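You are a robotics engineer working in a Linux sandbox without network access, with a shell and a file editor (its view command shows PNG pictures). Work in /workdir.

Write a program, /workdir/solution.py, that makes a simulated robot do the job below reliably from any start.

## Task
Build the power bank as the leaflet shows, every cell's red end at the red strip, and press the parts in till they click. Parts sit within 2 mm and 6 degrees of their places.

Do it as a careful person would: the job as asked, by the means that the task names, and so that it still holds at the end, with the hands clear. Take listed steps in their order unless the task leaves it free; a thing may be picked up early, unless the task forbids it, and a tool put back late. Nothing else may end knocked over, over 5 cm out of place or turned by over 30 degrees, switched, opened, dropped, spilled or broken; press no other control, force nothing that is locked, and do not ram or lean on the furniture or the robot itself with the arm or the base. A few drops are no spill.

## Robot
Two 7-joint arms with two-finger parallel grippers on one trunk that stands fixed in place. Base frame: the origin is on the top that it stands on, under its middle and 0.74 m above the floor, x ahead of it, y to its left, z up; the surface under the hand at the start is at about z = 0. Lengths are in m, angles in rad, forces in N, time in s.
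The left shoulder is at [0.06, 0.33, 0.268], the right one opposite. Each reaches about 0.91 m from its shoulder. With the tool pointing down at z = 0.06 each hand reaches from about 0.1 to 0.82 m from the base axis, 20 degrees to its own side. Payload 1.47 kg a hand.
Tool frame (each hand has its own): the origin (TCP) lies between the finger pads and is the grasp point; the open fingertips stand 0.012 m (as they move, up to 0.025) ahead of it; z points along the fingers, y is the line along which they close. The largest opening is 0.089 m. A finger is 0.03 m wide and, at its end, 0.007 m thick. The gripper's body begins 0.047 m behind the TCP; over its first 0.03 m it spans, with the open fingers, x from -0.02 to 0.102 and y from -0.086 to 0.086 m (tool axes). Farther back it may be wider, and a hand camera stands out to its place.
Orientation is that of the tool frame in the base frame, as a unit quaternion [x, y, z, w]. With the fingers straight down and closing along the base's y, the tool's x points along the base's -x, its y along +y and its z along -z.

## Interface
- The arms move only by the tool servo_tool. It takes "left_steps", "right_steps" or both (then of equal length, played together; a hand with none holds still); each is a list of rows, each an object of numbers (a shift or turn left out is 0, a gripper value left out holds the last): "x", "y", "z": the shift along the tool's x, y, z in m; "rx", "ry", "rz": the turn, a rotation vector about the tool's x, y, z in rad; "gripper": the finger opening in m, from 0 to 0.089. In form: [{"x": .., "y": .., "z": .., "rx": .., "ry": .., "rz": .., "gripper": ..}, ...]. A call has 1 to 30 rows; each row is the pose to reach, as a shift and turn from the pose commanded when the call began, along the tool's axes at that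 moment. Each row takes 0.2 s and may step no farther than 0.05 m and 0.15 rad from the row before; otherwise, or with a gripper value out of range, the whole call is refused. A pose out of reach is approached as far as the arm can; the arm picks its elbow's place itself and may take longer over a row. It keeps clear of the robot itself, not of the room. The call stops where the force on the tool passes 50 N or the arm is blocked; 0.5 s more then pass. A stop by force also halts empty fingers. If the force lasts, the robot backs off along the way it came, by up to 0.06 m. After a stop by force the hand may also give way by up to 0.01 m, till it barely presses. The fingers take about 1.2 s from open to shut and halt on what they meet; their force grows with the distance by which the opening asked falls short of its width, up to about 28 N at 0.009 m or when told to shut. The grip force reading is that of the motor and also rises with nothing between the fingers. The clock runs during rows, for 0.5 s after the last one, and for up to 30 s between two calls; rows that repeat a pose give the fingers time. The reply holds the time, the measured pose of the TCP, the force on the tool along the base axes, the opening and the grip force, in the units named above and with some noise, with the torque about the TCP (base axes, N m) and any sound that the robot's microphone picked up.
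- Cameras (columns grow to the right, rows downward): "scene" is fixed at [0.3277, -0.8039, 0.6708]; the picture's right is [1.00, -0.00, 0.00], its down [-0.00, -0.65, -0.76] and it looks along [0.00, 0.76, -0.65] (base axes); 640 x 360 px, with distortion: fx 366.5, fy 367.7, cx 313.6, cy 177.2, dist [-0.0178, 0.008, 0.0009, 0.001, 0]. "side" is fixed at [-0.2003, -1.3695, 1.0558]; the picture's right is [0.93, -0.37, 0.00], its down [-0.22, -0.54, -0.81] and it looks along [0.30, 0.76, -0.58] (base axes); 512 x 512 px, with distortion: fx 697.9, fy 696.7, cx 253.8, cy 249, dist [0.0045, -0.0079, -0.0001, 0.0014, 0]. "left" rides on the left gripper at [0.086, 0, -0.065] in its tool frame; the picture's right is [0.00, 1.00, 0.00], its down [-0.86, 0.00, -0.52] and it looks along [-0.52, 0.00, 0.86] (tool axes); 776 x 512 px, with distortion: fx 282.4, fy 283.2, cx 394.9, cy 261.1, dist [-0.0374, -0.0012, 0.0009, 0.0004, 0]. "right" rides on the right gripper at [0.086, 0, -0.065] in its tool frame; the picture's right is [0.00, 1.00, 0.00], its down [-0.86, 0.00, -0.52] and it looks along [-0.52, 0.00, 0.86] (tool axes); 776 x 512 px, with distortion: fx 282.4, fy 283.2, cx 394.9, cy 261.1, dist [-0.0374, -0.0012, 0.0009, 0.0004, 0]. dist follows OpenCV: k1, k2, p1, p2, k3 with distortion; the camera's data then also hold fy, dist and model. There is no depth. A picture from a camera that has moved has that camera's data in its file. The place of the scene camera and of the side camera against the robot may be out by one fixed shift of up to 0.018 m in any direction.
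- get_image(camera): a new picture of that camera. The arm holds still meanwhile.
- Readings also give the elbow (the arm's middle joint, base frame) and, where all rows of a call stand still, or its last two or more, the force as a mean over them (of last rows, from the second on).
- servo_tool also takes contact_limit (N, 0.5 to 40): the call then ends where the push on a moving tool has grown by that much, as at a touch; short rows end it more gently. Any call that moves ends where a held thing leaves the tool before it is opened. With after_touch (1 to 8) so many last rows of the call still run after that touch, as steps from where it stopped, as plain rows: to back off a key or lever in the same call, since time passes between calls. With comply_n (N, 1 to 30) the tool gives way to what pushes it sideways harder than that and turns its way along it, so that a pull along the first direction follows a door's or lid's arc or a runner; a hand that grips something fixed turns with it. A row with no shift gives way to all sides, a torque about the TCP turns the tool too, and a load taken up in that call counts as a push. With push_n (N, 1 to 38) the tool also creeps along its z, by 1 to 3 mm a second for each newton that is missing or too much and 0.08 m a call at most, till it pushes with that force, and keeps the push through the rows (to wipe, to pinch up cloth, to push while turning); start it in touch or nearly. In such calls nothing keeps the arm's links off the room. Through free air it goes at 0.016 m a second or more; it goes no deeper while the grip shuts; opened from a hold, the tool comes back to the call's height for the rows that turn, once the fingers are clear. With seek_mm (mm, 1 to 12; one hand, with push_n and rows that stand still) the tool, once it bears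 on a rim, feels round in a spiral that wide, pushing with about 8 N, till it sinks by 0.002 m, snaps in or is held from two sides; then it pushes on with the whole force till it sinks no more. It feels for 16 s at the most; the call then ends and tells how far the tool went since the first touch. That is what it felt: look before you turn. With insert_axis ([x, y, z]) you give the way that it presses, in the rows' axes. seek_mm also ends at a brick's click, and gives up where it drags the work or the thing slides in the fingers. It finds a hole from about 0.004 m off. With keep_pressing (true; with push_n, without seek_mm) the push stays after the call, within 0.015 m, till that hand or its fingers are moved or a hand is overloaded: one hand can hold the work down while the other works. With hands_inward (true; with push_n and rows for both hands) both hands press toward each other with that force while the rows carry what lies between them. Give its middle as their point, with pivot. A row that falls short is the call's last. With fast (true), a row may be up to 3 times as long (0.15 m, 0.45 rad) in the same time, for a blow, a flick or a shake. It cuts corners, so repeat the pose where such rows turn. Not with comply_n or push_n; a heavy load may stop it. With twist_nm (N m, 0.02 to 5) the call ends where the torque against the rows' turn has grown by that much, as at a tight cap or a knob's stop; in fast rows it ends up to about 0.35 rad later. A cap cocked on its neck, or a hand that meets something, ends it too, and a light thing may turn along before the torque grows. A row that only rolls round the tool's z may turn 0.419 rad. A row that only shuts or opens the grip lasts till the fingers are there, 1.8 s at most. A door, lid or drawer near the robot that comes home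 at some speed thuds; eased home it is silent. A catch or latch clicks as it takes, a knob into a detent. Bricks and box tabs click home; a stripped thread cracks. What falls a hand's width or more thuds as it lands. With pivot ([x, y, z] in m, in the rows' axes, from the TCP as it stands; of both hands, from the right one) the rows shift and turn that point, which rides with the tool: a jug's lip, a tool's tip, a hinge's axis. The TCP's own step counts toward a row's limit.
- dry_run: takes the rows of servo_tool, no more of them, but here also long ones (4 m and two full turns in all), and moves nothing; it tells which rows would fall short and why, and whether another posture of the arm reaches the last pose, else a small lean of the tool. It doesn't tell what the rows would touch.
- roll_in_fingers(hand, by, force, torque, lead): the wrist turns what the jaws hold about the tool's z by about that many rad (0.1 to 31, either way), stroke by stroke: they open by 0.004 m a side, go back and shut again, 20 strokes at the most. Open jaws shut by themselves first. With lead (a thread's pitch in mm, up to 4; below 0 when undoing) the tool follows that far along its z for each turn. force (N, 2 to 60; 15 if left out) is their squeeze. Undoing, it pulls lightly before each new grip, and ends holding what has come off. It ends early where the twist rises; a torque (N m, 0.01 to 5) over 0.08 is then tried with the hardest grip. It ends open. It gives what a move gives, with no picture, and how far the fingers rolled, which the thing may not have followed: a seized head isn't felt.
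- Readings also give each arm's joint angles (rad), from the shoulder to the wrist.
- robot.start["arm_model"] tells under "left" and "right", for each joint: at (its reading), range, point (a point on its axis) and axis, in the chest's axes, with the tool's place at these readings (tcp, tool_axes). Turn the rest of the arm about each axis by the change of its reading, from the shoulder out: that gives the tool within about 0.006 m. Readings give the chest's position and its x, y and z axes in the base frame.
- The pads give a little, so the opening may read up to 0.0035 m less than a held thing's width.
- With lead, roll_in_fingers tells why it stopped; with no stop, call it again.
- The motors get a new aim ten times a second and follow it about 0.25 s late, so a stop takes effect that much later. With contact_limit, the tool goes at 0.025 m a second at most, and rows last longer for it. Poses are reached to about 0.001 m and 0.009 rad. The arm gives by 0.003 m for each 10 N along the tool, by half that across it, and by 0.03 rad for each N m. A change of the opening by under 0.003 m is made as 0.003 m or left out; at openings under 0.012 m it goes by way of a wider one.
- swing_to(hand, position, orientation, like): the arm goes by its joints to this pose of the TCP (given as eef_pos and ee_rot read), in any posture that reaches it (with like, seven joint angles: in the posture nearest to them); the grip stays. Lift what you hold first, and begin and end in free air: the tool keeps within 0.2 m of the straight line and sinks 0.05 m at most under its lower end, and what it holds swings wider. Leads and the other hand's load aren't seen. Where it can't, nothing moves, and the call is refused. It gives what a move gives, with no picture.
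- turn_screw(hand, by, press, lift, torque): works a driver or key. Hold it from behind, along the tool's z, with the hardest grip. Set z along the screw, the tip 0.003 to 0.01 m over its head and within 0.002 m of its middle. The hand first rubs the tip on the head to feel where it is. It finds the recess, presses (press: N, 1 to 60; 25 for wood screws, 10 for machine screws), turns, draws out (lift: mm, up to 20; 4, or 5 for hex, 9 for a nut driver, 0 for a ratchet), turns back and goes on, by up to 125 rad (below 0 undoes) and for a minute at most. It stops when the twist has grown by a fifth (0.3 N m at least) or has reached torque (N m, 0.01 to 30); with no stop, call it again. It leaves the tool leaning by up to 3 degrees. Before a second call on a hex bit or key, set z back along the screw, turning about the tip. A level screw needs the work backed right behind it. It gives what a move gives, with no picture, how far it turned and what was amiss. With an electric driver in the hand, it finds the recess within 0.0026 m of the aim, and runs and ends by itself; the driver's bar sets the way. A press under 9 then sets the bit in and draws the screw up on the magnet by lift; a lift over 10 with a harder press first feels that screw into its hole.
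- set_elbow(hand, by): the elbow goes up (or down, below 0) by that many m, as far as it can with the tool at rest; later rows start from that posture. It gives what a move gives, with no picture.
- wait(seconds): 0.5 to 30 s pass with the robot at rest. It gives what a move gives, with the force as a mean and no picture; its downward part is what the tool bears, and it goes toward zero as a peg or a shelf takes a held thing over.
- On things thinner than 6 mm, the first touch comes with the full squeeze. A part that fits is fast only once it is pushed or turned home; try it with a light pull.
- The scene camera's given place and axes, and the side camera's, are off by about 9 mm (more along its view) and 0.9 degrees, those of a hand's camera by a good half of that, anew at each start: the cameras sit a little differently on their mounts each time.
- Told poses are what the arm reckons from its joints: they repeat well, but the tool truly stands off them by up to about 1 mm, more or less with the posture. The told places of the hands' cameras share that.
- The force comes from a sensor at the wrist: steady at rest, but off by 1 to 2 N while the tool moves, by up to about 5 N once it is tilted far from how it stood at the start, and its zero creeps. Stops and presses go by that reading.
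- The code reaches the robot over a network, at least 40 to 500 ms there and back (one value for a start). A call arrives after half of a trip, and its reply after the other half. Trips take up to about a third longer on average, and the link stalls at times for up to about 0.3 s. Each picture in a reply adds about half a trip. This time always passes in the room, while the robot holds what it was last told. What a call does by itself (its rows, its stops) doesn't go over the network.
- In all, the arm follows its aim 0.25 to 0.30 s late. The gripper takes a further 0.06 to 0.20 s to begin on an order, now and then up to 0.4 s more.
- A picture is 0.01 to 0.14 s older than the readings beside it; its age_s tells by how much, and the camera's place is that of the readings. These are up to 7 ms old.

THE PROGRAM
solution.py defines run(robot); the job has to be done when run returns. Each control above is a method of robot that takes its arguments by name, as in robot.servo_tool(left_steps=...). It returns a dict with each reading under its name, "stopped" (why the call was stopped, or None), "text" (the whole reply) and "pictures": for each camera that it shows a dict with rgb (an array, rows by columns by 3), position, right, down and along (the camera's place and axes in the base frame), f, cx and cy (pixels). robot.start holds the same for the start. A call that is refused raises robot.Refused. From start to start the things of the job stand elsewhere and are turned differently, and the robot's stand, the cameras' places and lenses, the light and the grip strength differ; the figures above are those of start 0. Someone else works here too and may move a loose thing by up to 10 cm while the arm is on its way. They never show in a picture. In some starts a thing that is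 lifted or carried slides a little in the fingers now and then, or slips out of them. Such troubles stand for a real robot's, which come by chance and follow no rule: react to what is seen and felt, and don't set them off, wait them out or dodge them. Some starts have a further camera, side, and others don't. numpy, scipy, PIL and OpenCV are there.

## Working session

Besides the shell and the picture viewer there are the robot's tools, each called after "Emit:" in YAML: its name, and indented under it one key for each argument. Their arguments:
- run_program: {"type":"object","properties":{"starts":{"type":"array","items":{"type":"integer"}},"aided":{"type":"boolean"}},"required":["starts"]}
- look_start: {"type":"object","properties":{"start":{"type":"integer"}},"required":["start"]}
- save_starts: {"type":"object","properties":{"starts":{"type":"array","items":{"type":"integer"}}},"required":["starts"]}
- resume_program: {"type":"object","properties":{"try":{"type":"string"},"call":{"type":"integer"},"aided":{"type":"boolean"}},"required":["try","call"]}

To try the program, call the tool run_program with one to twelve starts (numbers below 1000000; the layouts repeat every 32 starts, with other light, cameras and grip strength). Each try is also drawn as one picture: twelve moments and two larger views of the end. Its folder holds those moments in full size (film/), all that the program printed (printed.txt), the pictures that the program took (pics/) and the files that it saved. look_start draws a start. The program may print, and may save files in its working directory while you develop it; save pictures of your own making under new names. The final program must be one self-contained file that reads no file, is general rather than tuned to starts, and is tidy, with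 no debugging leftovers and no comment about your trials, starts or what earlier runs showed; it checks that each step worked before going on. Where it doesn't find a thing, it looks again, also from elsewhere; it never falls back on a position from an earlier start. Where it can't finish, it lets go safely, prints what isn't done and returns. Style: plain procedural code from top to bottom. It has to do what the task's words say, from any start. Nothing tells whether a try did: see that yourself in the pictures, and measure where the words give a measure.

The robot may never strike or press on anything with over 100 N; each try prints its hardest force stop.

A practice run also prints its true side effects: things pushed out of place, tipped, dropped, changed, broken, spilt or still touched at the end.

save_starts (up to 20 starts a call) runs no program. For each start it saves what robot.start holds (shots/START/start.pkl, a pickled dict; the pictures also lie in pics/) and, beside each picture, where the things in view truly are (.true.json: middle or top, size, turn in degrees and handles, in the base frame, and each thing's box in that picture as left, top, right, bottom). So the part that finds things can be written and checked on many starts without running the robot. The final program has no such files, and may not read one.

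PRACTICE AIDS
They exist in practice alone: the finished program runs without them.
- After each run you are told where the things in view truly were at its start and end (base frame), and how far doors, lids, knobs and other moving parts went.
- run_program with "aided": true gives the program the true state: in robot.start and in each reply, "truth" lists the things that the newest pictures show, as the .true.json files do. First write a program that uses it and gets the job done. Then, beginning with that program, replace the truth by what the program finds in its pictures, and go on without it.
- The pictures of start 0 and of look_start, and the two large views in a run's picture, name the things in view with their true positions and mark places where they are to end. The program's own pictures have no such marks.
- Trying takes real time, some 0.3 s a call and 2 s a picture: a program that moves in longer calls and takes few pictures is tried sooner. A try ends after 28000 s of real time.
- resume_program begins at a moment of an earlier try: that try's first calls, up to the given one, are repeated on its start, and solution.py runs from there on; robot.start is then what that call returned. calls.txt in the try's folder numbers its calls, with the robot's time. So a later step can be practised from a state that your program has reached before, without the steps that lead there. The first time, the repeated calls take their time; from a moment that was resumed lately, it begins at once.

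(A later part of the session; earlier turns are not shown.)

Emit:
run_program:
  starts: [36,39,46,48,49,50,51,52,53,54,55,56]
  aided: true

```text
start 36: the program ran to its end; ended at 1416 s after 723 calls; force stops 0; side effects: none; picture: runs/038_start36/film.png
truly, at the start (base frame, m): red contact strip middle [0.448, 0.31, 0.013], turned -88.0 degrees; white contact strip middle [0.408, 0.309, 0.013], turned -88.0 degrees; orange port plate middle [0.288, -0.475, 0.014], turned -70.0 degrees; white torch lens middle [0.245, -0.378, 0.014], turned -70.0 degrees; purple key panel middle [0.263, -0.427, 0.014], turned -70.0 degrees; green round cell middle [0.237, 0.458, 0.009], turned -76.0 degrees; green round cell middle [0.287, 0.39, 0.014], turned 92.0 degrees; green round cell middle [0.199, 0.349, 0.011], turned 86.0 degrees; green round cell middle [0.344, 0.308, 0.013], turned 6.0 degrees; green round cell middle [0.117, 0.191, 0.009], turned 18.0 degrees; green round cell middle [0.281, 0.258, 0.016], turned 41.0 degrees; green round cell middle [0.186, 0.172, 0.009], turned -64.0 degrees; green round cell middle [0.146, 0.002, 0.009], turned -106.0 degrees; blue socket board middle [0.209, -0.28, 0.02], turned -70.0 degrees; charge display middle [0.228, -0.331, 0.014], turned -70.0 degrees; yellow cell bar middle [0.303, -0.352, 0.016], turned -70.0 degrees
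truly, at the end (base frame, m): red contact strip middle [0.355, -0.002, 0.024], turned -90.0 degrees; white contact strip middle [0.285, -0.002, 0.024], turned -90.0 degrees; orange port plate middle [0.32, -0.125, 0.025], turned -90.0 degrees; white torch lens middle [0.244, -0.378, 0.014], turned -70.0 degrees; purple key panel middle [0.358, -0.106, 0.025], turned 90.0 degrees; green round cell middle [0.237, 0.458, 0.009], turned -76.0 degrees; green round cell middle [0.287, 0.39, 0.014], turned 92.0 degrees; green round cell middle [0.199, 0.349, 0.011], turned 86.0 degrees; green round cell middle [0.344, 0.308, 0.013], turned 6.0 degrees; green round cell middle [0.117, 0.191, 0.009], turned 18.0 degrees; green round cell middle [0.281, 0.258, 0.016], turned 41.0 degrees; green round cell middle [0.186, 0.172, 0.009], turned -64.0 degrees; green round cell middle [0.146, 0.002, 0.009], turned -106.0 degrees; blue socket board middle [0.32, -0.106, 0.021], turned -90.0 degrees; charge display middle [0.32, -0.104, 0.028], turned -90.0 degrees; yellow cell bar middle [0.29, -0.353, 0.011], turned -70.0 degrees
Not done lens

start 39: the program ran to its end; ended at 772 s after 514 calls; force stops 1, the hardest at 50 N; side effects: none; picture: runs/038_start39/film.png
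truly, at the start (base frame, m): red contact strip middle [0.476, 0.271, 0.013], turned -90.0 degrees; white contact strip middle [0.436, 0.271, 0.013], turned -90.0 degrees; orange port plate middle [0.281, -0.428, 0.014], turned -98.0 degrees; white torch lens middle [0.288, -0.323, 0.014], turned -98.0 degrees; purple key panel middle [0.281, -0.374, 0.014], turned -98.0 degrees; green round cell middle [0.212, 0.328, 0.009], turned 63.0 degrees; green round cell middle [0.222, 0.299, 0.011], turned -98.0 degrees; green round cell middle [0.334, 0.295, 0.016], turned -109.0 degrees; green round cell middle [0.397, 0.253, 0.013], turned -172.0 degrees; green round cell middle [0.318, 0.253, 0.014], turned 90.0 degrees; green round cell middle [0.292, 0.173, 0.015], turned -116.0 degrees; green round cell middle [0.203, 0.197, 0.009], turned 123.0 degrees; green round cell middle [0.228, 0.065, 0.009], turned -59.0 degrees; blue socket board middle [0.303, -0.219, 0.02], turned -98.0 degrees; charge display middle [0.295, -0.273, 0.014], turned -98.0 degrees; yellow cell bar middle [0.352, -0.327, 0.016], turned -98.0 degrees
truly, at the end (base frame, m): red contact strip middle [0.355, -0.002, 0.024], turned -90.0 degrees; white contact strip middle [0.285, -0.002, 0.024], turned -90.0 degrees; orange port plate middle [0.32, -0.125, 0.025], turned -90.0 degrees; white torch lens middle [0.282, -0.106, 0.025], turned -91.0 degrees; purple key panel middle [0.358, -0.105, 0.025], turned -90.0 degrees; green round cell middle [0.212, 0.328, 0.009], turned 63.0 degrees; green round cell middle [0.222, 0.299, 0.011], turned -98.0 degrees; green round cell middle [0.334, 0.295, 0.016], turned -109.0 degrees; green round cell middle [0.397, 0.253, 0.013], turned -172.0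 degrees; green round cell middle [0.318, 0.253, 0.014], turned 90.0 degrees; green round cell middle [0.292, 0.173, 0.015], turned -116.0 degrees; green round cell middle [0.203, 0.197, 0.009], turned 123.0 degrees; green round cell middle [0.205, 0.11, 0.009], turned 41.0 degrees; blue socket board middle [0.32, -0.106, 0.021], turned -90.0 degrees; charge display middle [0.32, -0.104, 0.028], turned -91.0 degrees; yellow cell bar middle [0.352, -0.327, 0.016], turned -98.0 degrees

start 46: the program ran to its end; ended at 1196 s after 727 calls; force stops 0; side effects: none; picture: runs/038_start46/film.png
truly, at the start (base frame, m): red contact strip middle [0.462, 0.089, 0.013], turned -94.0 degrees; white contact strip middle [0.422, 0.092, 0.013], turned -94.0 degrees; orange port plate middle [0.26, -0.686, 0.014], turned -81.0 degrees; white torch lens middle [0.236, -0.584, 0.014], turned -81.0 degrees; purple key panel middle [0.244, -0.635, 0.014], turned -81.0 degrees; green round cell middle [0.359, 0.2, 0.013], turned 37.0 degrees; green round cell middle [0.149, 0.174, 0.009], turned 4.0 degrees; green round cell middle [0.308, 0.151, 0.014], turned -94.0 degrees; green round cell middle [0.305, 0.117, 0.014], turned -94.0 degrees; green round cell middle [0.119, 0.043, 0.009], turned -79.0 degrees; green round cell middle [0.301, 0.049, 0.014], turned -94.0 degrees; green round cell middle [0.298, -0.049, 0.011], turned 106.0 degrees; green round cell middle [0.056, -0.134, 0.009], turned -92.0 degrees; blue socket board middle [0.219, -0.48, 0.02], turned -81.0 degrees; charge display middle [0.227, -0.534, 0.014], turned -81.0 degrees; yellow cell bar middle [0.297, -0.568, 0.016], turned -81.0 degrees
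truly, at the end (base frame, m): red contact strip middle [0.355, -0.201, 0.024], turned -90.0 degrees; white contact strip middle [0.285, -0.202, 0.024], turned -90.0 degrees; orange port plate middle [0.26, -0.686, 0.014], turned -81.0 degrees; white torch lens middle [0.236, -0.584, 0.014], turned -81.0 degrees; purple key panel middle [0.244, -0.635, 0.014], turned -81.0 degrees; green round cell middle [0.32, -0.212, 0.024], turned -90.0 degrees; green round cell middle [0.32, -0.255, 0.024], turned -90.0 degrees; green round cell middle [0.32, -0.191, 0.024], turned -89.0 degrees; green round cell middle [0.32, -0.17, 0.024], turned 90.0 degrees; green round cell middle [0.32, -0.234, 0.024], turned -90.0 degrees; green round cell middle [0.32, -0.127, 0.024], turned -90.0 degrees; green round cell middle [0.32, -0.148, 0.024], turned -90.0 degrees; green round cell middle [0.32, -0.277, 0.024], turned 89.0 degrees; blue socket board middle [0.219, -0.48, 0.02], turned -81.0 degrees; charge display middle [0.227, -0.534, 0.014], turned -81.0 degrees; yellow cell bar middle [0.32, -0.201, 0.035], turned -90.0 degrees

start 48: the program ran to its end; ended at 1571 s after 1038 calls; force stops 1, the hardest at 50 N; side effects: none; picture: runs/038_start48/film.png
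truly, at the start (base frame, m): red contact strip middle [0.485, 0.237, 0.013], turned -83.0 degrees; white contact strip middle [0.445, 0.232, 0.013], turned -83.0 degrees; orange port plate middle [0.212, -0.51, 0.014], turned -95.0 degrees; white torch lens middle [0.214, -0.405, 0.014], turned -95.0 degrees; purple key panel middle [0.21, -0.457, 0.014], turned -95.0 degrees; green round cell middle [0.331, 0.425, 0.009], turned -125.0 degrees; green round cell middle [0.317, 0.302, 0.014], turned 97.0 degrees; green round cell middle [0.078, 0.162, 0.009], turned 161.0 degrees; green round cell middle [0.312, 0.254, 0.016], turned 123.0 degrees; green round cell middle [0.33, 0.2, 0.014], turned 97.0 degrees; green round cell middle [0.176, 0.109, 0.009], turned -109.0 degrees; green round cell middle [0.244, -0.01, 0.009], turned 176.0 degrees; green round cell middle [0.185, -0.003, 0.009], turned -135.0 degrees; blue socket board middle [0.223, -0.3, 0.02], turned -95.0 degrees; charge display middle [0.219, -0.355, 0.014], turned -95.0 degrees; yellow cell bar middle [0.277, -0.405, 0.016], turned -95.0 degrees
truly, at the end (base frame, m): red contact strip middle [0.355, -0.102, 0.024], turned -90.0 degrees; white contact strip middle [0.285, -0.102, 0.024], turned -90.0 degrees; orange port plate middle [0.212, -0.51, 0.014], turned -95.0 degrees; white torch lens middle [0.214, -0.405, 0.014], turned -95.0 degrees; purple key panel middle [0.21, -0.457, 0.014], turned -95.0 degrees; green round cell middle [0.32, -0.134, 0.024], turned 90.0 degrees; green round cell middle [0.32, -0.156, 0.024], turned -90.0 degrees; green round cell middle [0.32, -0.177, 0.024], turned -90.0 degrees; green round cell middle [0.32, -0.113, 0.024], turned -90.0 degrees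; green round cell middle [0.32, -0.07, 0.024], turned -90.0 degrees; green round cell middle [0.32, -0.092, 0.024], turned -90.0 degrees; green round cell middle [0.32, -0.049, 0.024], turned -90.0 degrees; green round cell middle [0.32, -0.027, 0.024], turned 87.0 degrees; blue socket board middle [0.223, -0.3, 0.02], turned -95.0 degrees; charge display middle [0.219, -0.355, 0.014], turned -95.0 degrees; yellow cell bar middle [0.32, -0.102, 0.035], turned -90.0 degrees
Not done bar

start 49: the program ran to its end; ended at 1167 s after 584 calls; force stops 0; side effects: none; picture: runs/038_start49/film.png
truly, at the start (base frame, m): red contact strip middle [0.443, 0.08, 0.013], turned -90.0 degrees; white contact strip middle [0.403, 0.08, 0.013], turned -90.0 degrees; orange port plate middle [0.168, -0.657, 0.014], turned -98.0 degrees; white torch lens middle [0.175, -0.552, 0.014], turned -98.0 degrees; purple key panel middle [0.168, -0.604, 0.014], turned -98.0 degrees; green round cell middle [0.4, 0.309, 0.009], turned -61.0 degrees; green round cell middle [0.254, 0.241, 0.011], turned 30.0 degrees; green round cell middle [0.353, 0.165, 0.013], turned 14.0 degrees; green round cell middle [0.285, 0.097, 0.014], turned -90.0 degrees; green round cell middle [0.285, 0.063, 0.014], turned 90.0 degrees; green round cell middle [0.275, -0.003, 0.015], turned 108.0 degrees; green round cell middle [0.149, 0.065, 0.009], turned 26.0 degrees; green round cell middle [0.285, -0.039, 0.014], turned -90.0 degrees; blue socket board middle [0.19, -0.448, 0.02], turned -98.0 degrees; charge display middle [0.182, -0.503, 0.014], turned -98.0 degrees; yellow cell bar middle [0.239, -0.556, 0.016], turned -98.0 degrees
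truly, at the end (base frame, m): red contact strip middle [0.355, -0.202, 0.024], turned -90.0 degrees; white contact strip middle [0.285, -0.202, 0.024], turned -90.0 degrees; orange port plate middle [0.32, -0.325, 0.025], turned -90.0 degrees; white torch lens middle [0.282, -0.306, 0.025], turned -90.0 degrees; purple key panel middle [0.358, -0.306, 0.025], turned 90.0 degrees; green round cell middle [0.4, 0.309, 0.009], turned -61.0 degrees; green round cell middle [0.254, 0.241, 0.011], turned 30.0 degrees; green round cell middle [0.353, 0.165, 0.013], turned 14.0 degrees; green round cell middle [0.285, 0.097, 0.014], turned -90.0 degrees; green round cell middle [0.285, 0.063, 0.014], turned 90.0 degrees; green round cell middle [0.275, -0.003, 0.015], turned 108.0 degrees; green round cell middle [0.149, 0.065, 0.009], turned 26.0 degrees; green round cell middle [0.285, -0.039, 0.014], turned -90.0 degrees; blue socket board middle [0.32, -0.306, 0.021], turned -90.0 degrees; charge display middle [0.32, -0.304, 0.028], turned -90.0 degrees; yellow cell bar middle [0.239, -0.556, 0.016], turned -98.0 degrees

start 50: the program ran to its end; ended at 1606 s after 859 calls; force stops 0; side effects: none; picture: runs/038_start50/film.png
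truly, at the start (base frame, m): red contact strip middle [0.469, 0.157, 0.013], turned -96.0 degrees; white contact strip middle [0.43, 0.161, 0.013], turned -96.0 degrees; orange port plate middle [0.201, -0.534, 0.014], turned -87.0 degrees; white torch lens middle [0.188, -0.429, 0.014], turned -87.0 degrees; purple key panel middle [0.191, -0.481, 0.014], turned -87.0 degrees; green round cell middle [0.344, 0.371, 0.009], turned 126.0 degrees; green round cell middle [0.321, 0.258, 0.014], turned 84.0 degrees; green round cell middle [0.131, 0.184, 0.009], turned 121.0 degrees; green round cell middle [0.314, 0.19, 0.014], turned -96.0 degrees; green round cell middle [0.37, 0.171, 0.013], turned 2.0 degrees; green round cell middle [0.307, 0.123, 0.014], turned -96.0 degrees; green round cell middle [0.308, 0.04, 0.015], turned -18.0 degrees; green round cell middle [0.399, 0.015, 0.009], turned -96.0 degrees; blue socket board middle [0.182, -0.325, 0.02], turned -87.0 degrees; charge display middle [0.186, -0.38, 0.014], turned -87.0 degrees; yellow cell bar middle [0.251, -0.421, 0.016], turned -87.0 degrees
truly, at the end (base frame, m): 
Not done lens

start 51: the program ran to its end; ended at 1603 s after 873 calls; force stops 0; side effects: pb mat b is still touched; picture: runs/038_start51/film.png
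truly, at the start (base frame, m): red contact strip middle [0.45, 0.291, 0.013], turned -90.0 degrees; white contact strip middle [0.41, 0.29, 0.013], turned -90.0 degrees; orange port plate middle [0.194, -0.432, 0.014], turned -115.0 degrees; white torch lens middle [0.232, -0.334, 0.014], turned -115.0 degrees; purple key panel middle [0.21, -0.381, 0.014], turned -115.0 degrees; green round cell middle [0.174, 0.413, 0.009], turned 35.0 degrees; green round cell middle [0.292, 0.375, 0.014], turned 90.0 degrees; green round cell middle [0.292, 0.341, 0.014], turned -90.0 degrees; green round cell middle [0.336, 0.298, 0.013], turned 107.0 degrees; green round cell middle [0.165, 0.347, 0.009], turned 139.0 degrees; green round cell middle [0.098, 0.135, 0.009], turned 32.0 degrees; green round cell middle [0.347, 0.184, 0.013], turned -54.0 degrees; green round cell middle [0.199, 0.098, 0.009], turned -119.0 degrees; blue socket board middle [0.277, -0.239, 0.02], turned -115.0 degrees; charge display middle [0.253, -0.289, 0.014], turned -115.0 degrees; yellow cell bar middle [0.291, -0.356, 0.016], turned -115.0 degrees
truly, at the end (base frame, m): red contact strip middle [0.355, -0.002, 0.024], turned -90.0 degrees; white contact strip middle [0.297, -0.001, 0.027], turned -90.0 degrees; orange port plate middle [0.319, -0.125, 0.025], turned -90.0 degrees; white torch lens middle [0.289, -0.272, 0.006], turned -107.0 degrees; purple key panel middle [0.21, -0.382, 0.013], turned -115.0 degrees; green round cell middle [0.174, 0.413, 0.009], turned 35.0 degrees; green round cell middle [0.293, 0.375, 0.014], turned 90.0 degrees; green round cell middle [0.293, 0.341, 0.014], turned -90.0 degrees; green round cell middle [0.337, 0.298, 0.013], turned 107.0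 degrees; green round cell middle [0.165, 0.347, 0.009], turned 139.0 degrees; green round cell middle [0.098, 0.135, 0.009], turned 32.0 degrees; green round cell middle [0.348, 0.184, 0.013], turned -54.0 degrees; green round cell middle [0.199, 0.098, 0.009], turned -119.0 degrees; blue socket board middle [0.32, -0.106, 0.021], turned -90.0 degrees; charge display middle [0.32, -0.104, 0.028], turned -90.0 degrees; yellow cell bar middle [0.291, -0.357, 0.015], turned -115.0 degrees
Not done white strip
CAP

start 52: the program ran to its end; ended at 975 s after 610 calls; force stops 0; side effects: none; picture: runs/038_start52/film.png
truly, at the start (base frame, m): red contact strip middle [0.461, 0.095, 0.013], turned -85.0 degrees; white contact strip middle [0.421, 0.091, 0.013], turned -85.0 degrees; orange port plate middle [0.284, -0.656, 0.014], turned -92.0 degrees; white torch lens middle [0.281, -0.55, 0.014], turned -92.0 degrees; purple key panel middle [0.279, -0.602, 0.014], turned -92.0 degrees; green round cell middle [0.293, 0.2, 0.014], turned -85.0 degrees; green round cell middle [0.296, 0.166, 0.014], turned 95.0 degrees; green round cell middle [0.142, 0.051, 0.009], turned 166.0 degrees; green round cell middle [0.19, 0.062, 0.009], turned -176.0 degrees; green round cell middle [0.305, 0.064, 0.014], turned 95.0 degrees; green round cell middle [0.066, -0.112, 0.009], turned -108.0 degrees; green round cell middle [0.165, -0.2, 0.009], turned 153.0 degrees; green round cell middle [0.09, -0.176, 0.009], turned -75.0 degrees; blue socket board middle [0.285, -0.445, 0.02], turned -92.0 degrees; charge display middle [0.283, -0.5, 0.014], turned -92.0 degrees; yellow cell bar middle [0.344, -0.548, 0.016], turned -92.0 degrees
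truly, at the end (base frame, m): red contact strip middle [0.356, -0.202, 0.024], turned -90.0 degrees; white contact strip middle [0.285, -0.202, 0.024], turned -90.0 degrees; orange port plate middle [0.284, -0.656, 0.014], turned -92.0 degrees; white torch lens middle [0.281, -0.55, 0.014], turned -92.0 degrees; purple key panel middle [0.279, -0.602, 0.014], turned -92.0 degrees; green round cell middle [0.32, -0.234, 0.024], turned -90.0 degrees; green round cell middle [0.32, -0.191, 0.024], turned -90.0 degrees; green round cell middle [0.32, -0.17, 0.024], turned -90.0 degrees; green round cell middle [0.32, -0.149, 0.024], turned -90.0 degrees; green round cell middle [0.32, -0.127, 0.024], turned -90.0 degrees; green round cell middle [0.32, -0.213, 0.024], turned -90.0 degrees; green round cell middle [0.32, -0.256, 0.024], turned -90.0 degrees; green round cell middle [0.213, -0.166, 0.009], turned -83.0 degrees; blue socket board middle [0.285, -0.445, 0.02], turned -92.0 degrees; charge display middle [0.283, -0.5, 0.014], turned -92.0 degrees; yellow cell bar middle [0.32, -0.201, 0.035], turned -90.0 degrees
Not done cell

start 53: the program ran to its end; ended at 1601 s after 854 calls; force stops 0; side effects: none; picture: runs/038_start53/film.png
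truly, at the start (base frame, m): red contact strip middle [0.443, 0.08, 0.013], turned -90.0 degrees; white contact strip middle [0.403, 0.08, 0.013], turned -90.0 degrees; orange port plate middle [0.233, -0.643, 0.014], turned -100.0 degrees; white torch lens middle [0.244, -0.538, 0.014], turned -100.0 degrees; purple key panel middle [0.235, -0.59, 0.014], turned -100.0 degrees; green round cell middle [0.099, 0.171, 0.009], turned 151.0 degrees; green round cell middle [0.18, 0.264, 0.009], turned -2.0 degrees; green round cell middle [0.285, 0.131, 0.014], turned -90.0 degrees; green round cell middle [0.356, 0.128, 0.013], turned -169.0 degrees; green round cell middle [0.285, 0.063, 0.014], turned 90.0 degrees; green round cell middle [0.285, 0.029, 0.014], turned -90.0 degrees; green round cell middle [0.147, 0.016, 0.009], turned -168.0 degrees; green round cell middle [0.285, -0.039, 0.014], turned -90.0 degrees; blue socket board middle [0.261, -0.435, 0.02], turned -100.0 degrees; charge display middle [0.252, -0.489, 0.014], turned -100.0 degrees; yellow cell bar middle [0.306, -0.544, 0.016], turned -100.0 degrees
truly, at the end (base frame, m): red contact strip middle [0.383, 0.085, 0.006], turned -90.0 degrees; white contact strip middle [0.285, -0.202, 0.024], turned -90.0 degrees; orange port plate middle [0.321, -0.325, 0.025], turned -90.0 degrees; white torch lens middle [0.426, -0.385, 0.002], turned -165.0 degrees; purple key panel middle [0.235, -0.59, 0.014], turned -100.0 degrees; green round cell middle [0.099, 0.171, 0.009], turned 151.0 degrees; green round cell middle [0.18, 0.264, 0.009], turned -2.0 degrees; green round cell middle [0.284, 0.13, 0.014], turned -90.0 degrees; green round cell middle [0.353, 0.127, 0.013], turned -169.0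 degrees; green round cell middle [0.284, 0.062, 0.014], turned 90.0 degrees; green round cell middle [0.284, 0.028, 0.014], turned -90.0 degrees; green round cell middle [0.147, 0.016, 0.009], turned -168.0 degrees; green round cell middle [0.284, -0.04, 0.014], turned -90.0 degrees; blue socket board middle [0.32, -0.306, 0.021], turned -90.0 degrees; charge display middle [0.32, -0.304, 0.028], turned -90.0 degrees; yellow cell bar middle [0.306, -0.544, 0.016], turned -100.0 degrees
Not done red strip
CAP

start 54: the program ran to its end; ended at 1414 s after 728 calls; force stops 0; side effects: none; picture: runs/038_start54/film.png
truly, at the start (base frame, m): red contact strip middle [0.448, 0.118, 0.013], turned -89.0 degrees; white contact strip middle [0.408, 0.117, 0.013], turned -89.0 degrees; orange port plate middle [0.153, -0.631, 0.014], turned -102.0 degrees; white torch lens middle [0.167, -0.527, 0.014], turned -102.0 degrees; purple key panel middle [0.157, -0.578, 0.014], turned -102.0 degrees; green round cell middle [0.319, 0.263, 0.012], turned 6.0 degrees; green round cell middle [0.177, 0.147, 0.009], turned 30.0 degrees; green round cell middle [0.289, 0.165, 0.014], turned -89.0 degrees; green round cell middle [0.132, 0.073, 0.009], turned -60.0 degrees; green round cell middle [0.291, 0.097, 0.014], turned 91.0 degrees; green round cell middle [0.291, 0.063, 0.014], turned -89.0 degrees; green round cell middle [0.176, -0.111, 0.009], turned 79.0 degrees; green round cell middle [0.3, -0.073, 0.009], turned 82.0 degrees; blue socket board middle [0.189, -0.424, 0.02], turned -102.0 degrees; charge display middle [0.178, -0.478, 0.014], turned -102.0 degrees; yellow cell bar middle [0.23, -0.535, 0.016], turned -102.0 degrees
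truly, at the end (base frame, m): red contact strip middle [0.355, -0.202, 0.024], turned -90.0 degrees; white contact strip middle [0.285, -0.202, 0.024], turned -90.0 degrees; orange port plate middle [0.32, -0.325, 0.025], turned -90.0 degrees; white torch lens middle [0.283, -0.306, 0.025], turned -90.0 degrees; purple key panel middle [0.358, -0.306, 0.025], turned -90.0 degrees; green round cell middle [0.321, 0.263, 0.012], turned 5.0 degrees; green round cell middle [0.177, 0.147, 0.009], turned 30.0 degrees; green round cell middle [0.289, 0.165, 0.014], turned -89.0 degrees; green round cell middle [0.132, 0.073, 0.009], turned -60.0 degrees; green round cell middle [0.291, 0.097, 0.014], turned 91.0 degrees; green round cell middle [0.291, 0.063, 0.014], turned -89.0 degrees; green round cell middle [0.176, -0.111, 0.009], turned 79.0 degrees; green round cell middle [0.3, -0.073, 0.009], turned 82.0 degrees; blue socket board middle [0.32, -0.306, 0.021], turned -90.0 degrees; charge display middle [0.32, -0.304, 0.028], turned -90.0 degrees; yellow cell bar middle [0.23, -0.535, 0.016], turned -102.0 degrees
Not done white strip

start 55: the program ran to its end; ended at 1602 s after 740 calls; force stops 0; side effects: none; picture: runs/038_start55/film.png
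truly, at the start (base frame, m): red contact strip middle [0.422, 0.038, 0.013], turned -90.0 degrees; white contact strip middle [0.382, 0.038, 0.013], turned -90.0 degrees; orange port plate middle [0.167, -0.751, 0.014], turned -60.0 degrees; white torch lens middle [0.108, -0.663, 0.014], turned -60.0 degrees; purple key panel middle [0.134, -0.708, 0.014], turned -60.0 degrees; green round cell middle [0.273, 0.232, 0.009], turned 0.0 degrees; green round cell middle [0.264, 0.123, 0.014], turned 90.0 degrees; green round cell middle [0.119, 0.113, 0.009], turned 29.0 degrees; green round cell middle [0.11, 0.051, 0.009], turned -177.0 degrees; green round cell middle [0.312, 0.025, 0.013], turned 99.0 degrees; green round cell middle [0.264, -0.013, 0.014], turned -90.0 degrees; green round cell middle [0.256, -0.067, 0.015], turned 69.0 degrees; green round cell middle [0.046, -0.186, 0.009], turned -41.0 degrees; blue socket board middle [0.055, -0.573, 0.02], turned -60.0 degrees; charge display middle [0.083, -0.62, 0.014], turned -60.0 degrees; yellow cell bar middle [0.16, -0.627, 0.016], turned -60.0 degrees
truly, at the end (base frame, m): red contact strip middle [0.305, -0.252, 0.024], turned -90.0 degrees; white contact strip middle [0.352, -0.264, 0.009], turned -91.0 degrees; orange port plate middle [0.168, -0.752, 0.014], turned -60.0 degrees; white torch lens middle [0.108, -0.663, 0.014], turned -60.0 degrees; purple key panel middle [0.134, -0.708, 0.014], turned -60.0 degrees; green round cell middle [0.273, 0.232, 0.009], turned 0.0 degrees; green round cell middle [0.265, 0.123, 0.014], turned 90.0 degrees; green round cell middle [0.119, 0.113, 0.009], turned 29.0 degrees; green round cell middle [0.11, 0.051, 0.009], turned -177.0 degrees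; green round cell middle [0.313, 0.025, 0.013], turned 99.0 degrees; green round cell middle [0.265, -0.013, 0.014], turned -90.0 degrees; green round cell middle [0.257, -0.067, 0.015], turned 70.0 degrees; green round cell middle [0.046, -0.186, 0.009], turned -41.0 degrees; blue socket board middle [0.27, -0.356, 0.021], turned -90.0 degrees; charge display middle [0.27, -0.354, 0.028], turned -90.0 degrees; yellow cell bar middle [0.16, -0.627, 0.016], turned -60.0 degrees
Not done white strip
CAP

start 56: the program ran to its end; ended at 1601 s after 841 calls; force stops 0; side effects: none; picture: runs/038_start56/film.png
truly, at the start (base frame, m): red contact strip middle [0.493, 0.593, 0.013], turned -97.0 degrees; white contact strip middle [0.454, 0.597, 0.013], turned -97.0 degrees; orange port plate middle [0.148, -0.124, 0.014], turned -106.0 degrees; white torch lens middle [0.17, -0.022, 0.014], turned -106.0 degrees; purple key panel middle [0.156, -0.071, 0.014], turned -106.0 degrees; green round cell middle [0.35, 0.729, 0.014], turned -97.0 degrees; green round cell middle [0.255, 0.728, 0.011], turned 60.0 degrees; green round cell middle [0.331, 0.68, 0.014], turned -106.0 degrees; green round cell middle [0.348, 0.592, 0.013], turned 84.0 degrees; green round cell middle [0.199, 0.593, 0.009], turned -12.0 degrees; green round cell middle [0.331, 0.56, 0.014], turned -97.0 degrees; green round cell middle [0.117, 0.443, 0.009], turned 75.0 degrees; green round cell middle [0.202, 0.328, 0.009], turned -102.0 degrees; blue socket board middle [0.199, 0.079, 0.02], turned -106.0 degrees; charge display middle [0.184, 0.027, 0.014], turned -106.0 degrees; yellow cell bar middle [0.232, -0.034, 0.016], turned -106.0 degrees
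truly, at the end (base frame, m): red contact strip middle [0.475, 0.592, 0.006], turned -97.0 degrees; white contact strip middle [0.285, 0.298, 0.024], turned -90.0 degrees; orange port plate middle [0.175, -0.091, 0.008], turned 102.0 degrees; white torch lens middle [0.17, -0.019, 0.014], turned -106.0 degrees; purple key panel middle [0.154, -0.068, 0.014], turned -106.0 degrees; green round cell middle [0.35, 0.729, 0.014], turned -97.0 degrees; green round cell middle [0.226, 0.682, 0.009], turned 60.0 degrees; green round cell middle [0.33, 0.68, 0.014], turned -106.0 degrees; green round cell middle [0.348, 0.592, 0.013], turned 83.0 degrees; green round cell middle [0.199, 0.593, 0.009], turned -12.0 degrees; green round cell middle [0.33, 0.56, 0.014], turned -97.0 degrees; green round cell middle [0.117, 0.443, 0.009], turned 75.0 degrees; green round cell middle [0.202, 0.328, 0.009], turned -102.0 degrees; blue socket board middle [0.32, 0.194, 0.021], turned -90.0 degrees; charge display middle [0.32, 0.196, 0.028], turned -90.0 degrees; yellow cell bar middle [0.2, -0.021, 0.013], turned -89.0 degrees
Not done red strip
CAP
```

```bash
cd /workdir; for d in runs/038_*; do echo "== $d $(grep TEST $d/notes.txt) $(grep CAP $d/notes.txt)"; grep -E "DROPPED|RESULT" $d/notes.txt | awk '/DROPPED/{s=s" *"; for(i=1;i<=NF;i++) if($i=="u") s=s $(i+1)} /RESULT/{n=$2; ok=($0~/True/)?"":"FAIL"; printf "%s%s %s %s; ",s,"",n,ok $NF; s=""} END{print s}'; done
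```

```text
== runs/038_start36 TEST A 
 red t207;  *1.2 white t364;  board t435;  *0.8 display t572;  plate t632;  *-0.1 lens FAILt1273;  *-0.4 key t1409; 
== runs/038_start39 TEST A 
 *-0.2 red t215;  white t251;  board t293;  *0.3 display t361;  plate t408;  *1.2 lens t712;  key t765; 
== runs/038_start46 TEST B 
 red t182;  white t216;  *0.2 cell t356;  *-0.1 cell t515;  *0.5 cell t601;  *0.1 cell t688;  cell t736;  *1.1 cell t844;  cell t956;  *1.4 cell t1064;  bar t1100;  *0.5 cover t1189; 
== runs/038_start48 TEST B 
 red t173;  white t222;  cell t309;  cell t349;  cell t394;  cell t437;  cell t493;  *1.0 cell t561;  cell t610;  cell t708;  *0.5 bar FAILt1478;  *-0.2 cover t1562; 
== runs/038_start49 TEST A 
 red t212;  white t254;  *1.3 board t356;  *1.4 display t455;  *1.5 plate t558;  lens t617;  *1.3 key t1158; 
== runs/038_start50 TEST A 
 *0.8 red t216;  white t262;  board t344;  *0.9 display t437;  *0.8 plate t532;  *0.8 lens FAILt1456;  *0.0 key t1598; 
== runs/038_start51 TEST A CAP
 *0.6 red t228;  *1.1 white FAILt771;  *-0.1 board t872;  display t919;  *-0.1 plate t1492;  *0.5
== runs/038_start52 TEST B 
 red t194;  white t279;  cell t322;  *1.5 cell t387;  cell t433;  cell t478;  *-0.4 cell t595;  cell t638;  cell t694;  cell FAILt731;  *0.2 bar t867;  *-0.1 cover t967; 
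== runs/038_start53 TEST A CAP
 *0.2 red FAILt689;  *-0.1 white t905;  *1.4 board t1073;  *0.6 display t1256;  plate t1303;  *1.3
== runs/038_start54 TEST A 
 *0.8 red t284;  *1.4 white FAILt1000;  *1.1 board t1121;  display t1184;  plate t1230;  lens t1276;  *0.5 key t1406; 
== runs/038_start55 TEST A CAP
 *-0.2 red t266;  *0.9 white FAILt1208;  *1.5 board t1387;  *-0.0 display t1513;  *-0.3
== runs/038_start56 TEST A CAP
 *0.1 red FAILt679;  white t844;  *-0.3 board t1000;  display t1040;  *0.2
```

```bash
cd /workdir && ls && ls src runs | head -100 && wc src/*.py && cat mkd.sh
```

```text
__pycache__
ba.py
ba2.py
ba3.py
ba7.pkl
body.py
cellpath.py
col.py
drops.pkl
e1.py
e2.py
e7.pkl
ed.py
faces.py
faces2.py
geo.py
geo2.py
geo3.py
kin.py
kin0.py
kin2.py
lay.py
lib0.py
lib1.py
located.pkl
mk.sh
mkd.sh
mkdrops.py
mkres.py
mont.py
mos.py
off.py
pics
pol.py
rect.py
rel.pkl
rel.py
runs
sd.py
shots
show.py
slot.py
solution.py
src
src_v1
src_v2
st.py
start0
sw.py
t1.py
t10.py
t11.py
t12.py
t13.py
t2.py
t3.py
t4.py
t5.py
t6.py
t7.py
t8.py
t9.py
tf.py
tl.py
tla.sh
tp.py
tq.py
truth.py
undef.py
v
vis.py
runs:
003_start7
004_start7
005_start7
006_start7
007_start7
008_start8
009_start7
010_start7
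011_start7
012_start7
013_start7
014_start7
015_start7
016_start24
016_start25
018_start26
019_start0
019_start1
019_start13
019_start15
019_start20
019_start23
019_start24
019_start30
019_start5
019_start8
019_start9
020_start8
021_start7
022_start7
023_start7
024_start0
024_start23
024_start30
024_start9
025_start0
026_start1
026_start10
026_start11
026_start12
026_start13
026_start14
026_start2
026_start3
026_start4
026_start5
026_start6
026_start8
027_start16
027_start17
027_start19
027_start20
027_start21
027_start22
028_start0
028_start16
028_start17
028_start7
029_start7
030_start18
030_start19
031_start17
031_start18
031_start20
031_start7
032_start15
032_start18
032_start19
032_start20
032_start21
032_start22
032_start24
032_start25
032_start26
032_start27
032_start28
032_start29
033_start15
033_start18
033_start24
034_start15
034_start18
034_start21
034_start24
034_start26
034_start29
035_start0
035_start15
035_start17
035_start18
035_start2
035_start21
035_start24
035_start29
035_start7
035_start9
036_start12
036_start19
036_start20
    73    257   1845 src/a_head.py
   211   1104   8952 src/b_arm.py
   154    960   7574 src/c_see.py
    71    583   4345 src/d_case.py
   103    811   6171 src/e_fit.py
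   193   1446  11352 src/e_loc.py
   128    794   6672 src/f_look.py
   245   1993  14998 src/g_plan.py
   386   2139  18170 src/h_work.py
   135   1432   9209 src/k_things.py
    30    129   1786 src/t_data.py
    37    131   1978 src/t_drop.py
    29    107   1689 src/t_map.py
    13    564   5976 src/t_res.py
    12     53    569 src/t_survey.py
    10     30    582 src/t_sw.py
    36    134   1935 src/t_x.py
    66    278   4723 src/y_dbg.py
  1932  12945 108526 total
#!/bin/bash
/workdir/mk.sh a_head.py k_things.py b_arm.py c_see.py d_case.py e_fit.py e_loc.py f_look.py g_plan.py h_work.py y_dbg.py "$@"
```

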